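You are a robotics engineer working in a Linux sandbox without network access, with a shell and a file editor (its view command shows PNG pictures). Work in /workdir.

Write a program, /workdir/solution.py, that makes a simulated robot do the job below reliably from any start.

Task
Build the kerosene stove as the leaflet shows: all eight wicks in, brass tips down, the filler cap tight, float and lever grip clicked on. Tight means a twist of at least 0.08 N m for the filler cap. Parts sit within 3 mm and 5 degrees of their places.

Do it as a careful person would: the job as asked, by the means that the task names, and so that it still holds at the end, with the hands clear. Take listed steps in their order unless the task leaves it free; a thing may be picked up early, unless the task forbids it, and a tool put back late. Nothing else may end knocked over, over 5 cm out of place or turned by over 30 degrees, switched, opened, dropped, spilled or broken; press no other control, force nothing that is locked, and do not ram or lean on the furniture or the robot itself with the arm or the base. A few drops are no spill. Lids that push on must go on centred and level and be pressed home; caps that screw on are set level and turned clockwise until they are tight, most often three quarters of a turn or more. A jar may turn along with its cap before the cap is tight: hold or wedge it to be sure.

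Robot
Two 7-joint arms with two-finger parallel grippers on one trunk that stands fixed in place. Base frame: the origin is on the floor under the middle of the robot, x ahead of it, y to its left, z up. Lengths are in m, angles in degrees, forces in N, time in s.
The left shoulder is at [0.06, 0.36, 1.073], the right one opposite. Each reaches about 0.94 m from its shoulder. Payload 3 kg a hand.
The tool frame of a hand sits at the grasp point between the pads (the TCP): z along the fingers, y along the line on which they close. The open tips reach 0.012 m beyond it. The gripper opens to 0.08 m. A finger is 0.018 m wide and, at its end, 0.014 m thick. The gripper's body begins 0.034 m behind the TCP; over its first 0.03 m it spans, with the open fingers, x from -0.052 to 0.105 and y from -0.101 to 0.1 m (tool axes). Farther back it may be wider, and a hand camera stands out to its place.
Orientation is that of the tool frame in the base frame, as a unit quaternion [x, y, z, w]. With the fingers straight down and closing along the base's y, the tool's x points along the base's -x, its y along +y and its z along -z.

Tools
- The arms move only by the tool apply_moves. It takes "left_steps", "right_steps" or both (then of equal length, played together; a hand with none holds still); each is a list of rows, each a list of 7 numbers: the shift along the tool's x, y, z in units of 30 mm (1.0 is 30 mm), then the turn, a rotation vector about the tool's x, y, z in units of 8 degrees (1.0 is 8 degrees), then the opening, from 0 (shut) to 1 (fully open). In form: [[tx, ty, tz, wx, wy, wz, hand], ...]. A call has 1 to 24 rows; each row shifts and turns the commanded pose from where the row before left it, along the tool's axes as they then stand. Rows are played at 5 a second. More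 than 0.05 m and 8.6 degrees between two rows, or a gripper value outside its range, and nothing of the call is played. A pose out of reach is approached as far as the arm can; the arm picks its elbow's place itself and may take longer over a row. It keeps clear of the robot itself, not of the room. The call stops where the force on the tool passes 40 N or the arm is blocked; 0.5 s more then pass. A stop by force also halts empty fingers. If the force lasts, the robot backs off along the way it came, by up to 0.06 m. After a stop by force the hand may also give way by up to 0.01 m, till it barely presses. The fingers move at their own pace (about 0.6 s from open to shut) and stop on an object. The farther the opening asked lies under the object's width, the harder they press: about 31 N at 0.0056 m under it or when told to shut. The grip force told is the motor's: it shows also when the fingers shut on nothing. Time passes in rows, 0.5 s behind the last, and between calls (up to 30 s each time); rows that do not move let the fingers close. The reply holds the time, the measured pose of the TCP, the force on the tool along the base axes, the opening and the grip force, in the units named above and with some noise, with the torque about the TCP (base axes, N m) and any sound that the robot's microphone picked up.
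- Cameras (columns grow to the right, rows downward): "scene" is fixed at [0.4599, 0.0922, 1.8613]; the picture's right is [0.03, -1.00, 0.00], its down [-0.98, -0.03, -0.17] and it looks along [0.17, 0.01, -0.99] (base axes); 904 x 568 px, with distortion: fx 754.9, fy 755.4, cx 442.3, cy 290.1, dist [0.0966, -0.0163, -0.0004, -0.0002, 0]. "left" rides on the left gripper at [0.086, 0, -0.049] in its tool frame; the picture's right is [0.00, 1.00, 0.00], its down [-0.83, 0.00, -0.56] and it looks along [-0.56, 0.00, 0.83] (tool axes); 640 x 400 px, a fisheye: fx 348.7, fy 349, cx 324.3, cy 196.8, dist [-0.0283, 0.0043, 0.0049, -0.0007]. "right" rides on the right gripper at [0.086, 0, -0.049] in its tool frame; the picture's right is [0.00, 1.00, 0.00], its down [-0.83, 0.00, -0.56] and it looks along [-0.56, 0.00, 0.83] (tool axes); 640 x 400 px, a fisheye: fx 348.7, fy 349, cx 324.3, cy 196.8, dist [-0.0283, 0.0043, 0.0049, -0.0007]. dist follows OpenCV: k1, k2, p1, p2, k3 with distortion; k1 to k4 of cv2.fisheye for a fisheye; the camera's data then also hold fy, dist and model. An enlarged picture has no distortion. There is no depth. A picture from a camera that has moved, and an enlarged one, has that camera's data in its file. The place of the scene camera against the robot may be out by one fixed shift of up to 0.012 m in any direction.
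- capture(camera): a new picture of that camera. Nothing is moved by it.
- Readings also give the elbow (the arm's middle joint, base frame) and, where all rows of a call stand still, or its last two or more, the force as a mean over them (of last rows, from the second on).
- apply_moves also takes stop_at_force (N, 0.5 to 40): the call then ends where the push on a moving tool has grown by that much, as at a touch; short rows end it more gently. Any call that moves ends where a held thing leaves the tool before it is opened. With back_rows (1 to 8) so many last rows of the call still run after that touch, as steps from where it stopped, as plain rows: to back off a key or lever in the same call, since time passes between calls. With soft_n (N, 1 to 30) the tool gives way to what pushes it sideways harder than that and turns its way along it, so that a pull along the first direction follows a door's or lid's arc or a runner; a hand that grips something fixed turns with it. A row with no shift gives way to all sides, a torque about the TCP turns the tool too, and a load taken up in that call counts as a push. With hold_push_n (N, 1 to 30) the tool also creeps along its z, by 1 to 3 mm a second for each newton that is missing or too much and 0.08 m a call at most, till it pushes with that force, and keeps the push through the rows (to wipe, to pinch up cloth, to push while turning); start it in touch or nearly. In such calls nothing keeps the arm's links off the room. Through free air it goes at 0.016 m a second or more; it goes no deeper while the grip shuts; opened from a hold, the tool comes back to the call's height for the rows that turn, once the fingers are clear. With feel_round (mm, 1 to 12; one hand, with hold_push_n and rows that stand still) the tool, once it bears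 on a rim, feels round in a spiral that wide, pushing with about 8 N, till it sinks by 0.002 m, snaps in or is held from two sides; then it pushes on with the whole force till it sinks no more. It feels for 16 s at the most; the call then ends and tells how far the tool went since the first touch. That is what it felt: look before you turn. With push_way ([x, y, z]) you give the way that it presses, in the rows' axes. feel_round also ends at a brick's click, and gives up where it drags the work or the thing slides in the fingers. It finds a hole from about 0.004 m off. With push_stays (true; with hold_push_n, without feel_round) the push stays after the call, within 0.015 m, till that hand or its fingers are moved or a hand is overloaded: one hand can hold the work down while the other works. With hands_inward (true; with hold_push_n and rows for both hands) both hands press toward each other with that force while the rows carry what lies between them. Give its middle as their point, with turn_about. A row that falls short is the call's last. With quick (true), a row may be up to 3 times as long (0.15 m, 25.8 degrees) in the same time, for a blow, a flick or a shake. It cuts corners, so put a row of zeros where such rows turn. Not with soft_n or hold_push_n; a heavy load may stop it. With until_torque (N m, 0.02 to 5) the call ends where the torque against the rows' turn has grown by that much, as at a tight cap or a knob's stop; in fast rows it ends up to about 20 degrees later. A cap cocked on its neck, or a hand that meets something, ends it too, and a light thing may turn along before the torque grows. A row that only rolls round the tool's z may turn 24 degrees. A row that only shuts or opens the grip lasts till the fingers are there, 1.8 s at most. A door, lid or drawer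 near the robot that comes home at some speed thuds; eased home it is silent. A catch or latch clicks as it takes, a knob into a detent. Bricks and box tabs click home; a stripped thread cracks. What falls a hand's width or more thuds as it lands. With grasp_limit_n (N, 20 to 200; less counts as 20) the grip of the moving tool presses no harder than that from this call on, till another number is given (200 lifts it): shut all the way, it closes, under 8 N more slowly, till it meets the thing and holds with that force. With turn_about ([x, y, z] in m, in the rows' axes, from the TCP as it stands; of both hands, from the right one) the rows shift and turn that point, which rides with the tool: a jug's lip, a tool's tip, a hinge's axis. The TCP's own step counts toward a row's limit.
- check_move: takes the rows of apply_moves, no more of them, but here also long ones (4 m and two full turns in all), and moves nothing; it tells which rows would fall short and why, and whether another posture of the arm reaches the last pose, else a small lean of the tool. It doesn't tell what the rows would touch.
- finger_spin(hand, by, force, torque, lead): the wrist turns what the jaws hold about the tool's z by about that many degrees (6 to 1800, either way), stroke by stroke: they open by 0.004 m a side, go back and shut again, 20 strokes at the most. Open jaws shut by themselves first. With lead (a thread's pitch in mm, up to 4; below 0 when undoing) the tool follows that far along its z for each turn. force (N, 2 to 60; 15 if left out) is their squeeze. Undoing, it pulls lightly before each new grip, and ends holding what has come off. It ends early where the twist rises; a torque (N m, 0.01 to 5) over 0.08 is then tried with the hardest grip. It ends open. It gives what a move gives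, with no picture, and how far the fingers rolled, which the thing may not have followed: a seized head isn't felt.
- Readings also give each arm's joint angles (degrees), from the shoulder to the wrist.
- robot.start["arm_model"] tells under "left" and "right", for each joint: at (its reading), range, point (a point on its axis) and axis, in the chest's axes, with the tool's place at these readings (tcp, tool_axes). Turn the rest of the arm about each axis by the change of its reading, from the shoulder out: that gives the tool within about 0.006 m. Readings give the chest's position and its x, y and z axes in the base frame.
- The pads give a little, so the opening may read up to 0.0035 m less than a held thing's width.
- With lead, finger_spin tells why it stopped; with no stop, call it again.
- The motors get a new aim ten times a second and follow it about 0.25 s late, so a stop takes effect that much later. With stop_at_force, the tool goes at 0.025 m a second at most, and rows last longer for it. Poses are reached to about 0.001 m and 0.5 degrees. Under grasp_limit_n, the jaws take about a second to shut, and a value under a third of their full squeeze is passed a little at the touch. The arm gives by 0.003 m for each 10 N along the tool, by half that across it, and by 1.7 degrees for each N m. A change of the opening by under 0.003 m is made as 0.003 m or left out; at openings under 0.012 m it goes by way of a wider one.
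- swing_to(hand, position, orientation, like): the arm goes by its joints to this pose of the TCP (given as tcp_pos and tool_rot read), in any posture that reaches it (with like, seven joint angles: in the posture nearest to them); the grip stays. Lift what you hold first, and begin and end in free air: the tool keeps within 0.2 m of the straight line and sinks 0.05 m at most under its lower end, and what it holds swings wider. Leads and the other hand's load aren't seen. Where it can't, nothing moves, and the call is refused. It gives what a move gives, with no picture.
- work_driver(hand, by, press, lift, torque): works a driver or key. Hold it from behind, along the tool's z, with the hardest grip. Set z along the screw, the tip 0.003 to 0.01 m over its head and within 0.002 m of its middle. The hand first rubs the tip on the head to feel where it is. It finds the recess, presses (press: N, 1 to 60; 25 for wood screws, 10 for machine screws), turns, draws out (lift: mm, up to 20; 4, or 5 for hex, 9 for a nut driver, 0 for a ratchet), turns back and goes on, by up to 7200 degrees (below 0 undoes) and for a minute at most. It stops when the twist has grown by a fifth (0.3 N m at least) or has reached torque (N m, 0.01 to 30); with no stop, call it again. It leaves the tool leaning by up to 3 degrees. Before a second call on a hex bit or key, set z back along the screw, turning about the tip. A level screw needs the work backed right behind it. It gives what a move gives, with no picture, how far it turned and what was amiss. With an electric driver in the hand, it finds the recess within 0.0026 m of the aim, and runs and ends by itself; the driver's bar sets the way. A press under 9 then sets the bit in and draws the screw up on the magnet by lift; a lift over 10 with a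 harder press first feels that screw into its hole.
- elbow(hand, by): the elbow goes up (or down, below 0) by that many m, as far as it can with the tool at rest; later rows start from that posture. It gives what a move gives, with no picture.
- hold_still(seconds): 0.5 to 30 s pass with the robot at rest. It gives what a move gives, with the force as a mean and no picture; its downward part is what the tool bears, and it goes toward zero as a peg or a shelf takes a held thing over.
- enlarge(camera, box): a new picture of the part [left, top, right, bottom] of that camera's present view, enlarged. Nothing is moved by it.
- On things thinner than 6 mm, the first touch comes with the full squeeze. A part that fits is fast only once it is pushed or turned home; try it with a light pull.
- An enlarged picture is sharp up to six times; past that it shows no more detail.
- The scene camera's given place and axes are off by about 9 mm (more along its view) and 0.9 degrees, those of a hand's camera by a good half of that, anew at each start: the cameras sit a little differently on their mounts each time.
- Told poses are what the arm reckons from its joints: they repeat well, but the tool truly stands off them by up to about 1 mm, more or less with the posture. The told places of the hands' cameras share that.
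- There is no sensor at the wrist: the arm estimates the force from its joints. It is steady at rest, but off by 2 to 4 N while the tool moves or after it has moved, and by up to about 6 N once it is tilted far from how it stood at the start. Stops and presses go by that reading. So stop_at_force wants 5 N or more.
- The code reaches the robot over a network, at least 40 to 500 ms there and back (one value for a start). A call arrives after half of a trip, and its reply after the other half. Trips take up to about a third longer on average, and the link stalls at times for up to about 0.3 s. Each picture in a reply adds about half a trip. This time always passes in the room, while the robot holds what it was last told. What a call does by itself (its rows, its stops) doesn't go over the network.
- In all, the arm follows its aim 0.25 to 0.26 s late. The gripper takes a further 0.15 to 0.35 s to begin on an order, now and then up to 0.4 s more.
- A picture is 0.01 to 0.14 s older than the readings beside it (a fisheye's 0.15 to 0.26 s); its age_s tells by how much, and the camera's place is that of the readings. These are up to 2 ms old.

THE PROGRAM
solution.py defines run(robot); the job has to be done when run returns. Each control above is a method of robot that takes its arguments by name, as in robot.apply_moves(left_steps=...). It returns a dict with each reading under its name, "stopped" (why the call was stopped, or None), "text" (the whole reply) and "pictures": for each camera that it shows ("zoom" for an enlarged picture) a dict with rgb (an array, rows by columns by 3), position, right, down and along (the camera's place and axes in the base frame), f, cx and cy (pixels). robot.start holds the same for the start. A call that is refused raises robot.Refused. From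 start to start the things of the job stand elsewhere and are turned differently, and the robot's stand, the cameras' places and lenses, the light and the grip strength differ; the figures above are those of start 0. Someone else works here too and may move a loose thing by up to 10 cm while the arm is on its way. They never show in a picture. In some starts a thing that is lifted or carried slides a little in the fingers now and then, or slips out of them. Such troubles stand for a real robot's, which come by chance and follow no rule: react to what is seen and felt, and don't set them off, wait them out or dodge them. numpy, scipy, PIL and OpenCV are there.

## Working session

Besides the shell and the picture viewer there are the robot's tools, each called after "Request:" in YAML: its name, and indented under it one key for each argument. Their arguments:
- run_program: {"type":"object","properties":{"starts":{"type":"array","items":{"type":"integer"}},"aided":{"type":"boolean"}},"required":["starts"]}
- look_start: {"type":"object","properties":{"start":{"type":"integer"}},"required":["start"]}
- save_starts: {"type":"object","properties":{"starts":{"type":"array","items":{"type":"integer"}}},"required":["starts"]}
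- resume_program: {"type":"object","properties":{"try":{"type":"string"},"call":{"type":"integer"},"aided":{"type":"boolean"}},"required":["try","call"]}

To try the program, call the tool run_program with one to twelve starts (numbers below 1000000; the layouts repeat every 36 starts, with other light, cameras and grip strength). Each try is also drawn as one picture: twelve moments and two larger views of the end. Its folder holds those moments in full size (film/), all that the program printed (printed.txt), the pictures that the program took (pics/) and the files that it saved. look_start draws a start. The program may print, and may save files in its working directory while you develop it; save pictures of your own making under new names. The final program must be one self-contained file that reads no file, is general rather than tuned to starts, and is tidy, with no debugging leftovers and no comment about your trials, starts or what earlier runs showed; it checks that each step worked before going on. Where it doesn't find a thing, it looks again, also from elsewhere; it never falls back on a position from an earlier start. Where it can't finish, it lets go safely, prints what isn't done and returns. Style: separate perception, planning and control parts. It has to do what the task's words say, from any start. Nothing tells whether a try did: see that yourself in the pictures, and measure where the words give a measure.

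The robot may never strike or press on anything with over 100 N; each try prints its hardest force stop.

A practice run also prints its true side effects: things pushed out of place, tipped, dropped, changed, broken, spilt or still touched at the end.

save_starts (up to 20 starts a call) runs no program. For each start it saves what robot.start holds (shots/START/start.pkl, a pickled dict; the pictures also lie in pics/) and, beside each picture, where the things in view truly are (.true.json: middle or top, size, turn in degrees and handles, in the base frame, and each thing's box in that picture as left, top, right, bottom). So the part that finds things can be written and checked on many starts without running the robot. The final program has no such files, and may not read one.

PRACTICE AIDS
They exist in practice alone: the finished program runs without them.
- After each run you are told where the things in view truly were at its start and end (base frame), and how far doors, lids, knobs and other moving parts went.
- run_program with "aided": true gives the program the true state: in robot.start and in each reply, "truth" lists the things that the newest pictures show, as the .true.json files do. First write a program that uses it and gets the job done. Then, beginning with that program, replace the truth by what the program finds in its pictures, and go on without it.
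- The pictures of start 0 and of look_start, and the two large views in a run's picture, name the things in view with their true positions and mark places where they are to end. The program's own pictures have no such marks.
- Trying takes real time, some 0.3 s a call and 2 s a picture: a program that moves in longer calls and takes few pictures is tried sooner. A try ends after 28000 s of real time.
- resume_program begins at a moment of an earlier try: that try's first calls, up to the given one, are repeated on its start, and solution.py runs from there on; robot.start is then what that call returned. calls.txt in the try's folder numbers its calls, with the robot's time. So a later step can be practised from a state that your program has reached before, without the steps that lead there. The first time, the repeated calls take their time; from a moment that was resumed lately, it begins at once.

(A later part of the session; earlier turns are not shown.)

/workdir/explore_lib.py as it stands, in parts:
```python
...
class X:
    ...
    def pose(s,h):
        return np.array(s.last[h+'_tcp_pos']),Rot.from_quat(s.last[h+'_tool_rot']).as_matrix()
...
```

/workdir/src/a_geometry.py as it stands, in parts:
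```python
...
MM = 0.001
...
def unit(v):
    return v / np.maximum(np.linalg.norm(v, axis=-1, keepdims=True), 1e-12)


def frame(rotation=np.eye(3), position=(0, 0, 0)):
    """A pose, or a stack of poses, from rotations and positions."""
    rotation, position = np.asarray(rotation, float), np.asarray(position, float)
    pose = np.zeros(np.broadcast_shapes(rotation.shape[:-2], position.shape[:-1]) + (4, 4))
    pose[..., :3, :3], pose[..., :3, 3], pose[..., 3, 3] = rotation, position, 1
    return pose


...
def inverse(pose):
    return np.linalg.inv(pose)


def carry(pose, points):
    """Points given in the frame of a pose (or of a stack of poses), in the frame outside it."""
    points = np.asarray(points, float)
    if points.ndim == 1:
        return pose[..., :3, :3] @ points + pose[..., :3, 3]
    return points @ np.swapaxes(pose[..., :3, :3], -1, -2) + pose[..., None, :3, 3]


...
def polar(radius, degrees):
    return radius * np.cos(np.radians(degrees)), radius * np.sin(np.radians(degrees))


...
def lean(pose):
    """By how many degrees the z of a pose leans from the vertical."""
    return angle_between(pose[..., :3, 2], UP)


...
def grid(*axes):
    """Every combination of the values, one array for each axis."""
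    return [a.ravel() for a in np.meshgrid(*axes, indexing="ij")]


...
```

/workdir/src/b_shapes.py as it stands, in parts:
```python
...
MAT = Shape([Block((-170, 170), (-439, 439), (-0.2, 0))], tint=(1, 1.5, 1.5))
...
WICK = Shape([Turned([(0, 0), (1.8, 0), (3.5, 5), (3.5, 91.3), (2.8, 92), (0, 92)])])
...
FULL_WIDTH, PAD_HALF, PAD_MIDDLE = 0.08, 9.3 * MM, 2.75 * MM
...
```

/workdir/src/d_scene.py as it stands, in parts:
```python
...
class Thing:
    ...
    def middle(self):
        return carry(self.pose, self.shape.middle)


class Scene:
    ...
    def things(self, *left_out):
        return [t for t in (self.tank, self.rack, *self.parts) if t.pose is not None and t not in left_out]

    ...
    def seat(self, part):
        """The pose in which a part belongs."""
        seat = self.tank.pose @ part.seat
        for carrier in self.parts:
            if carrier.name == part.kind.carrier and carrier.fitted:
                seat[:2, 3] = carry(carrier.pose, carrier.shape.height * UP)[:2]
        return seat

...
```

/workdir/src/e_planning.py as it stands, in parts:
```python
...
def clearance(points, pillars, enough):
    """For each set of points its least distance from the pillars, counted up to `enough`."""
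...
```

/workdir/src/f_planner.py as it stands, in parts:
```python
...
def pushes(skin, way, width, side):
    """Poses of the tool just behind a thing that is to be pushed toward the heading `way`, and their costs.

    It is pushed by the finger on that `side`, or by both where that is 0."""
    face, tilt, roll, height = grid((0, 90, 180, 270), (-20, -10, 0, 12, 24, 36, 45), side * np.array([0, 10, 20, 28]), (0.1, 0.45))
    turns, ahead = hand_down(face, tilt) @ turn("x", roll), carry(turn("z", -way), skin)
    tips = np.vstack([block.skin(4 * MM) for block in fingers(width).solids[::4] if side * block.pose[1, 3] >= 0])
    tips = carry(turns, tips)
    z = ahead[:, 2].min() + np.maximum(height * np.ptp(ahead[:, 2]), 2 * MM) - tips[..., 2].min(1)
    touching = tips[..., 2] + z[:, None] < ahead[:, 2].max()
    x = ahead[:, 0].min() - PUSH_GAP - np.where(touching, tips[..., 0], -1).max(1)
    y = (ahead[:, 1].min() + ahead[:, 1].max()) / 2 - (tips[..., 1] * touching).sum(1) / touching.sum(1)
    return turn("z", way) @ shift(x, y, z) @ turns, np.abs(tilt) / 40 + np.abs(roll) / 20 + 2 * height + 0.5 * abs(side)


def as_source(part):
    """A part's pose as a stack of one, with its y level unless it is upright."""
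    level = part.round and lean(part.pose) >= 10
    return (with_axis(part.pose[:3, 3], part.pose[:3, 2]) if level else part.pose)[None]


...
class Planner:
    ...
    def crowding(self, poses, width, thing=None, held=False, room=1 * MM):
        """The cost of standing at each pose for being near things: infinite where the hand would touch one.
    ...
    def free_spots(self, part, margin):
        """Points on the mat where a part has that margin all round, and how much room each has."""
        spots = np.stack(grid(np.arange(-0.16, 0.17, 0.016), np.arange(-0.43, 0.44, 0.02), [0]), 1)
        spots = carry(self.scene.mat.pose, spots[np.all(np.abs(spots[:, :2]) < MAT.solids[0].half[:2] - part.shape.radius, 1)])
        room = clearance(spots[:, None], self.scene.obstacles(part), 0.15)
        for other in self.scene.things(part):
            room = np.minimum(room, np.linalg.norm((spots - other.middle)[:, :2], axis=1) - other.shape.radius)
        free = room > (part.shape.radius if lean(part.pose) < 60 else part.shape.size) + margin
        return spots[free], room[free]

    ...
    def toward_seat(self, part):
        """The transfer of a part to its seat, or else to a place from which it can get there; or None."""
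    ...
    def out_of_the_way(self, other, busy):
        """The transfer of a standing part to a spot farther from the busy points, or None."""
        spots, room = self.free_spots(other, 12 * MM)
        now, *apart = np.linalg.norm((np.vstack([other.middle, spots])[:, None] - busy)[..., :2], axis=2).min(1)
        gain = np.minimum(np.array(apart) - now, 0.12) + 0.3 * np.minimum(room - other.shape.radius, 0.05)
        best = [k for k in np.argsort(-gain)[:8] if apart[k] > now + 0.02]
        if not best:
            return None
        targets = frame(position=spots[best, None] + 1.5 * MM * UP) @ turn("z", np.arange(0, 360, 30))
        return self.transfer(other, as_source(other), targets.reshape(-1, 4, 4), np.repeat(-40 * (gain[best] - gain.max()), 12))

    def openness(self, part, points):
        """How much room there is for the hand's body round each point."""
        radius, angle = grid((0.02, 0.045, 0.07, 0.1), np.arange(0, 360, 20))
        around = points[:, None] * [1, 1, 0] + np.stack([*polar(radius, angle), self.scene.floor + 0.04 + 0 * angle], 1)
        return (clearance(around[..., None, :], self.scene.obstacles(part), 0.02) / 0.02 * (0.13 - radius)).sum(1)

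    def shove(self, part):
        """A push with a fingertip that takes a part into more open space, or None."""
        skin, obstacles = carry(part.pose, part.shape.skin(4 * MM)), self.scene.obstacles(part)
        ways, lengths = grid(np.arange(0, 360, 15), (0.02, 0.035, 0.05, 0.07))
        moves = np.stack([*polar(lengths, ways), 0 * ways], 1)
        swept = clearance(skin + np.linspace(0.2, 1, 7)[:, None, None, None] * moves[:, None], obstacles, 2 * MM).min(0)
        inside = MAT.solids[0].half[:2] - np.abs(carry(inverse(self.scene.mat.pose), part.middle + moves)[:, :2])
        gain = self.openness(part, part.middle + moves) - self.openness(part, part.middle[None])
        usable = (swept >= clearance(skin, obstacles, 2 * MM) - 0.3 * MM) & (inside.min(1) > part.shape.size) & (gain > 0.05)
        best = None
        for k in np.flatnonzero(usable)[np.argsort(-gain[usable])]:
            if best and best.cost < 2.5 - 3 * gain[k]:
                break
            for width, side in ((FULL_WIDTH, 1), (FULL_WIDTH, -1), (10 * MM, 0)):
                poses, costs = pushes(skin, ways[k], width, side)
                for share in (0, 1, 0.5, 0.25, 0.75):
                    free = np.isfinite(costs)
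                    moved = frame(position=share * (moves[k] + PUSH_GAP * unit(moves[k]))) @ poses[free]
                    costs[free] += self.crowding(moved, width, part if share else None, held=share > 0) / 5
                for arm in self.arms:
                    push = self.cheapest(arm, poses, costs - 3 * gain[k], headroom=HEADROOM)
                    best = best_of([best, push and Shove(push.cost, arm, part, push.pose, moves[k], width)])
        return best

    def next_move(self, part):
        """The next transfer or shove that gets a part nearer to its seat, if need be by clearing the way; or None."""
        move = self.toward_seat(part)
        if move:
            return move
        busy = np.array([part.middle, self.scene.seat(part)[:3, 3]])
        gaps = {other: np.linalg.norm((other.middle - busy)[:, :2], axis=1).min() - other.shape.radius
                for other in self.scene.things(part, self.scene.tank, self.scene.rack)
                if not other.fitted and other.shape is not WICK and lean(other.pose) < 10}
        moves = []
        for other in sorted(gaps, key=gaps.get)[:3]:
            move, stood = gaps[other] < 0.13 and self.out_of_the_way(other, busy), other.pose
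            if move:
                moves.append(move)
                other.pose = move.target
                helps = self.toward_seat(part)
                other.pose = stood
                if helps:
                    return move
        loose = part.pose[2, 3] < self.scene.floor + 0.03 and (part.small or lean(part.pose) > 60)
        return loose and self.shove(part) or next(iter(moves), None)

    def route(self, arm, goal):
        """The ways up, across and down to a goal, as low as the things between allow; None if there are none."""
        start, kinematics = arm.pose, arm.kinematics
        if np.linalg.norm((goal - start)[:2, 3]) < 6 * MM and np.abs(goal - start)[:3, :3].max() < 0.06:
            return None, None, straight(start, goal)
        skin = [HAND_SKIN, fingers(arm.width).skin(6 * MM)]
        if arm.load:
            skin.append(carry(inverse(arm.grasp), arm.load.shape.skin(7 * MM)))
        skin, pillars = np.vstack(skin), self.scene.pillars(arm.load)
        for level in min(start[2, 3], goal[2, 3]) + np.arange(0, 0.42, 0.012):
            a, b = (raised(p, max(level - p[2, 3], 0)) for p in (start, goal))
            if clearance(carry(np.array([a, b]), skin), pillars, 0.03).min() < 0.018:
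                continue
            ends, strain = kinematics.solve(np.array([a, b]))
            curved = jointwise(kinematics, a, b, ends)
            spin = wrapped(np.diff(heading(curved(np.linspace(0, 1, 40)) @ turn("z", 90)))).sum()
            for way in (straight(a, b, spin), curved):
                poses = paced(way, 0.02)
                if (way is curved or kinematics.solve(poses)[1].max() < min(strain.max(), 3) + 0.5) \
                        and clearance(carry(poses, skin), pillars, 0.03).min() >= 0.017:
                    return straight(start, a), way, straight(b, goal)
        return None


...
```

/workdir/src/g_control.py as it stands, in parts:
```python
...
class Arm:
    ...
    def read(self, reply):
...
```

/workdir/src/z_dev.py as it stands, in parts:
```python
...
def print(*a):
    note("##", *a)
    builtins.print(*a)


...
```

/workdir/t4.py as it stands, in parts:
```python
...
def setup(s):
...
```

```bash
cd /workdir && export OMP_NUM_THREADS=1 OPENBLAS_NUM_THREADS=1; (SMALL=1 timeout 560 python3 t4.py 3 33 0 11 > tmp/o1.txt 2>&1 & SMALL=1 timeout 560 python3 t4.py 8 26 2 15 > tmp/o2.txt 2>&1; wait); cat tmp/o1.txt tmp/o2.txt
```

```text
3 [ 0.74 -0.03] lever l4.3 180/-20>130/-20 | float* r6.4 169/-6>-60/-6 7s | float r7.6 120/52>-150/-44 | fille NONE 6s
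33 [ 0.54 -0.13] fille* r3.0 -110/-10>-110/-10 10s | pot s* l0.3 42/0>60/0 7s | lever NONE 6s | float* r6.1 -8/26>120/26 6s | float r7.4 120/52>-50/-44 | fille r0.8 -50/0>180/0
0 [0.74 0.07] lever l0.6 110/0>50/0 | SHOVE float 0.4 [-61. -35.] 30/24/0 w0.01 3s | float* r6.5 -94/6>-40/6 6s | float r7.4 -40/52>-150/-44 | fille r1.9 -0/37>180/0
11 [0.64 0.02] lever l2.2 -160/0>-110/0 | SHOVE float 0.4 [-68. -18.] -75/-10/0 w0.08 4s | SHOVE float 1.0 [ -0. -70.] 90/12/0 w0.08 36s | float* r5.0 -142/6>-40/6 6s | float r7.6 -40/52>-50/-44 | fille l4.4 120/-20>160/-20
8 [ 0.79 -0.03] lever l1.8 140/-20>130/-20 | float r1.3 -140/-10>180/-10 | fille NONE 4s
26 [ 0.64 -0.13] lever NONE 5s | float r3.5 -140/10>170/10 | fille l1.7 -0/34>180/0
2 [ 0.74 -0.08] lever* l5.2 180/-5>-120/-5 12s | lever l4.8 -120/51>130/-34 | SHOVE float 0.3 [-49. -49.] 135/0/0 w0.08 5s | SHOVE float 1.9 [-18. -68.] -105/-10/10 w0.08 47s | float* r7.2 -39/-6>-100/-6 9s | float r7.9 80/52>-100/-44 | fille r4.5 -110/-20>-160/-20
15 [ 0.74 -0.08] lever l3.2 0/10>-40/10 | SHOVE float 0.7 [-68. -18.] -75/0/0 w0.08 3s | fille* r1.3 -60/0>-60/0 | SHOVE float 1.8 [ -0. -50.] 90/12/-10 w0.08 2s | inner* l0.5 35/0>110/0 7s | float* r7.0 155/26>100/26 6s | float r7.6 100/52>-80/-44 | fille r0.6 -50/0>-0/0
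```

```bash
cd /workdir && cat > t9.py <<'E'
from t4 import *
for s,i in ((3,2),(8,2),(26,0),(33,0)):
    sc,self,arms=setup(s); part=sc.parts[i]
    for p in sc.parts[:i]: p.pose=sc.seat(p); p.fitted=True
    if len(sys.argv)>1: sc.parts[-1].pose=None
    print(s,((part.middle-sc.rack.pose[:3,3])*1e3).round())
    skin, obstacles = carry(part.pose, part.shape.skin(4 * MM)), self.scene.obstacles(part)
    ways, lengths = grid(np.arange(0, 360, 15), (0.02, 0.035, 0.05, 0.07))
    moves = np.stack([*polar(lengths, ways), 0 * ways], 1)
    swept = clearance(skin + np.linspace(0.2, 1, 7)[:, None, None, None] * moves[:, None], obstacles, 2 * MM).min(0)
    gain = self.openness(part, part.middle + moves) - self.openness(part, part.middle[None])
    row=[]
    for k in np.flatnonzero((swept >= clearance(skin, obstacles, 2 * MM) - 0.3 * MM)&(lengths<.04)):
        n=np.zeros(3,int)
        for width, side in ((FULL_WIDTH, 1), (FULL_WIDTH, -1), (10 * MM, 0)):
            poses, costs = pushes(skin, ways[k], width, side)
            for j,share in enumerate((0, 1, 0.5)):
                free = np.isfinite(costs)
                moved = frame(position=share * (moves[k] + PUSH_GAP * unit(moves[k]))) @ poses[free]
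                costs[free] += self.crowding(moved, width, part if share else None, held=share > 0) / 5; n[j]+=np.isfinite(costs).sum()
        if n[0]: row.append(f'{ways[k]}/{lengths[k]} g{gain[k]:.2f} {n}')
    print(row)
E
python3 t9.py; python3 t9.py nostand
```

```text
3 [ 20. -93.   7.]
['0/0.02 g0.22 [27  0  0]', '0/0.035 g0.34 [27  0  0]', '195/0.02 g0.25 [1 0 0]', '195/0.035 g0.55 [1 0 0]']
8 [ 0. 96.  7.]
['0/0.02 g-0.25 [26  0  0]', '0/0.035 g-0.57 [26  0  0]', '15/0.02 g-0.05 [4 0 0]', '15/0.035 g-0.36 [4 0 0]']
26 [ 51. -17.  11.]
[]
33 [ 52. -65.  11.]
['75/0.02 g-0.01 [1 0 0]', '75/0.035 g0.01 [1 0 0]']
3 [ 20. -93.   7.]
['0/0.02 g0.22 [27  0  0]', '0/0.035 g0.34 [27  0  0]', '195/0.02 g0.25 [1 0 0]', '195/0.035 g0.55 [1 0 0]']
8 [ 0. 96.  7.]
['0/0.02 g0.12 [84 65 65]', '0/0.035 g0.36 [84 58 57]', '15/0.02 g0.36 [7 0 0]', '15/0.035 g0.67 [7 0 0]', '165/0.02 g0.36 [7 0 0]', '165/0.035 g0.67 [7 0 0]', '180/0.02 g0.12 [83 64 64]', '180/0.035 g0.36 [83 57 56]']
26 [ 51. -17.  11.]
['90/0.02 g-0.00 [4 4 4]', '90/0.035 g0.02 [4 4 4]', '270/0.02 g0.06 [18 13 12]', '270/0.035 g0.19 [18  7  7]']
33 [ 52. -65.  11.]
['75/0.02 g0.12 [2 0 0]', '75/0.035 g0.27 [2 1 0]', '255/0.02 g0.22 [18  3  3]', '255/0.035 g0.35 [18  2  2]', '270/0.02 g0.29 [4 0 0]', '270/0.035 g0.38 [4 0 0]']
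```

```bash
cd /workdir && python3 - <<'E'
p='src/f_planner.py'; s=open(p).read()
s=s.replace('''    face, tilt, roll, height = grid((0, 90, 180, 270), (-20, -10, 0, 12, 24, 36, 45), side * np.array([0, 10, 20, 28]), (0.1, 0.45))
''','''    rolls = side * np.array([0, 10, 20, 28]) if side else (-24, -16, -8, 0, 8, 16, 24)
    face, tilt, roll, height = grid((0, 90, 180, 270), (-20, -10, 0, 12, 24, 36, 42, 48), rolls, (0.1, 0.45))
''').replace("(10 * MM, 0)):","(6 * MM, 0)):")
s=s.replace("np.arange(-0.16, 0.17, 0.016), np.arange(-0.43, 0.44, 0.02), [0]), 1)","np.arange(-0.15, 0.151, 0.01), np.arange(-0.42, 0.421, 0.015), [0]), 1)")
s=s.replace('''        spots = carry(self.scene.mat.pose, spots[np.all(np.abs(spots[:, :2]) < MAT.solids[0].half[:2] - part.shape.radius, 1)])
''','''        spots = carry(self.scene.mat.pose, spots[inside_mat(spots) > max(0.5 * part.shape.radius, 0.03)])
''')
s=s.replace('''        inside = MAT.solids[0].half[:2] - np.abs(carry(inverse(self.scene.mat.pose), part.middle + moves)[:, :2])
''','''        inside = inside_mat(carry(inverse(self.scene.mat.pose), part.middle + moves))
''').replace("inside.min(1) > part","inside > part")
s=s.replace('''def as_source(''','''def inside_mat(points):
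    """How far inside the mat's edge points lie that are given in its frame."""
    return np.min(MAT.solids[0].half[:2] - np.abs(points[:, :2]), 1)


def as_source(''')
a=s.index("    def next_move"); b=s.index("    def route(self")
s=s[:a]+'''    def next_move(self, part):
        """The next transfer or shove that gets a part nearer to its seat, if need be by clearing the way; or None."""
        move = self.toward_seat(part)
        if move:
            return move
        busy = np.array([part.middle, self.scene.seat(part)[:3, 3]])
        gaps = {other: np.linalg.norm((other.middle - busy)[:, :2], axis=1).min() - other.shape.radius
                for other in self.scene.things(part, self.scene.tank, self.scene.rack)
                if not other.fitted and other.shape is not WICK and lean(other.pose) < 10}
        near = [other for other in sorted(gaps, key=gaps.get)[:3] if gaps[other] < 0.13]
        clearings = [move for move in (self.out_of_the_way(other, busy) for other in near) if move]

        def opens(clearing, plan):
            stood, clearing.part.pose = clearing.part.pose, clearing.target
            possible = plan(part)
            clearing.part.pose = stood
            return possible

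        move = next((c for c in clearings if opens(c, self.toward_seat)), None)
        if not move and part.pose[2, 3] < self.scene.floor + 0.03 and (part.small or lean(part.pose) > 60):
            move = self.shove(part) or next((c for c in clearings if opens(c, self.shove)), None)
        return move or next(iter(clearings), None)

'''+s[b:]
open(p,'w').write(s)
E
export OMP_NUM_THREADS=1 OPENBLAS_NUM_THREADS=1; (SMALL=1 timeout 560 python3 t4.py 3 33 34 21 9 > tmp/o1.txt 2>&1 & SMALL=1 timeout 560 python3 t4.py 8 26 29 19 12 > tmp/o2.txt 2>&1; wait); cat tmp/o1.txt tmp/o2.txt
```

```text
3 [ 0.74 -0.03] lever l4.3 180/-20>130/-20 | float* r6.4 169/-6>-60/-6 7s | float r7.6 120/52>-150/-44 | SHOVE fille 6.5 [20.  0.] 90/42/18 w0.006 7s | SHOVE fille 4.4 [19.  5.] -75/-20/0 w0.08 6s | SHOVE fille 3.9 [ 9. 34.] 165/0/-10 w0.08 5s | pot s* l0.3 67/0>60/0 9s | SHOVE fille 0.7 [49. 49.] 135/24/0 w0.08 3s | fille l2.7 140/20>10/20
33 [ 0.54 -0.13] pot s* l0.3 42/0>60/0 28s | SHOVE lever 3.9 [ -5. -19.] -15/-20/0 w0.08 13s | SHOVE lever 4.7 [-14. -14.] -45/0/-10 w0.08 13s | SHOVE lever 3.8 [-19.  -5.] 105/0/10 w0.08 13s | SHOVE lever 3.5 [-19.  -5.] -75/-10/10 w0.08 11s | lever l6.2 130/27>-170/27 | float* r6.1 -8/26>120/26 8s | float r7.4 120/52>-50/-44 | fille r3.2 -130/-20>-160/-20
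34 [ 0.74 -0.03] lever l2.3 110/-10>120/-10 | float r5.0 -30/27>-60/27 | inner* r0.4 -76/0>-100/0 | fille l3.9 20/40>20/40
21 [0.79 0.02] lever l4.8 20/27>20/27 5s | SHOVE float 0.5 [-61.  35.] -120/0/0 w0.08 8s | float* l7.2 127/6>-40/6 6s | float r7.2 -40/48>-120/-48 | pot s* l0.4 97/0>90/0 | fille l0.9 120/0>180/0
9 [0.79 0.07] lever l6.6 -140/-10>-120/-10 | float r5.8 -160/20>30/20 | fille l0.6 30/0>0/0
8 [ 0.79 -0.03] lever l1.8 140/-20>130/-20 | float r1.3 -140/-10>180/-10 | pot s* l0.4 55/0>60/0 13s | SHOVE fille 2.8 [20.  0.] -90/24/0 w0.08 9s | SHOVE fille 3.9 [20.  0.] -90/42/0 w0.08 7s | SHOVE fille 3.5 [ 30. -18.] 60/0/0 w0.08 8s | fille NONE 5s
26 [ 0.64 -0.13] pot s* l0.3 93/0>90/0 17s | lever NONE 10s | float r3.5 -140/10>170/10 | fille l1.7 -0/34>180/0
29 [ 0.69 -0.08] lever r6.5 -80/-20>-70/-20 | float* r7.7 -36/42>-0/42 7s | float r7.8 -0/52>-80/-44 | fille r0.6 -120/0>180/0
19 [0.79 0.07] lever l2.6 -30/20>20/20 | SHOVE float 0.9 [-35.  61.] -150/0/0 w0.08 8s | inner* l0.5 145/0>-130/0 13s | float* r7.6 155/6>-40/6 7s | float r7.0 -40/48>-120/-48 | fille r0.9 -20/0>-0/0
12 [0.84 0.02] lever l6.4 20/27>-10/27 5s | float* r5.1 -135/6>120/6 6s | float r7.5 120/52>-150/-44 | fille l1.7 -0/28>180/-0
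```

```bash
cd /workdir && python3 - <<'E'
p='src/f_planner.py'; s=open(p).read()
s=s.replace("np.arange(-0.42, 0.421, 0.015), [0]), 1)","np.arange(-0.465, 0.466, 0.015), [0]), 1)")
s=s.replace('''        spots = carry(self.scene.mat.pose, spots[inside_mat(spots) > max(0.5 * part.shape.radius, 0.03)])
''','''        overhang = 0.08 if part.kind.sides else 0      # three legs stand firm across the mat's end
        spots = carry(self.scene.mat.pose, spots[inside_mat(spots, overhang) > max(0.5 * part.shape.radius, 0.03)])
''')
s=s.replace("def inside_mat(points):","def inside_mat(points, overhang=0):").replace("MAT.solids[0].half[:2] - np.abs(points[:, :2]), 1)","MAT.solids[0].half[:2] + [0, overhang] - np.abs(points[:, :2]), 1)")
s=s.replace("gain = np.minimum(np.array(apart) - now, 0.12)","gain = np.minimum(apart, 0.3)")
open(p,'w').write(s)
E
export OMP_NUM_THREADS=1 OPENBLAS_NUM_THREADS=1; (SMALL=1 timeout 560 python3 t4.py 8 33 > tmp/o1.txt 2>&1 & SMALL=1 timeout 560 python3 t4.py 26 1 > tmp/o2.txt 2>&1; wait); cat tmp/o1.txt tmp/o2.txt
```

```text
8 [ 0.79 -0.03] lever l1.8 140/-20>130/-20 | float r1.3 -140/-10>180/-10 | pot s* l0.4 55/0>60/0 | fille l5.5 90/-27>150/-27
33 [ 0.54 -0.13] pot s* r0.4 -18/0>-0/0 23s | SHOVE lever 3.8 [ -5. -19.] -15/-20/0 w0.08 10s | SHOVE lever 4.7 [-14. -14.] -45/0/-10 w0.08 11s | SHOVE lever 3.8 [-19.  -5.] 105/0/10 w0.08 11s | SHOVE lever 3.5 [-19.  -5.] -75/-10/10 w0.08 11s | lever l6.2 130/27>-170/27 | float* r6.1 -8/26>120/26 8s | float r7.4 120/52>-50/-44 | fille r3.2 -130/-20>-160/-20
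26 [ 0.64 -0.13] pot s* l0.3 93/0>120/0 14s | SHOVE lever 3.7 [ -0. -50.] 180/42/0 w0.08 9s | SHOVE lever 4.1 [ -5. -19.] -15/-20/0 w0.08 8s | SHOVE lever 4.5 [-14. -14.] -45/0/-10 w0.08 8s | SHOVE lever 3.7 [-19.  -5.] 105/0/10 w0.08 8s | SHOVE lever 0.5 [-68. -18.] -75/-10/0 w0.08 3s | float r3.5 -140/10>170/10 | fille l1.7 -0/34>180/0
1 [0.84 0.02] pot s* l0.5 90/0>120/0 16s | lever l5.5 120/34>-10/34 7s | float* r5.8 14/26>80/26 7s | float r7.8 80/52>-150/-44 | fille l2.1 180/-20>0/10
```

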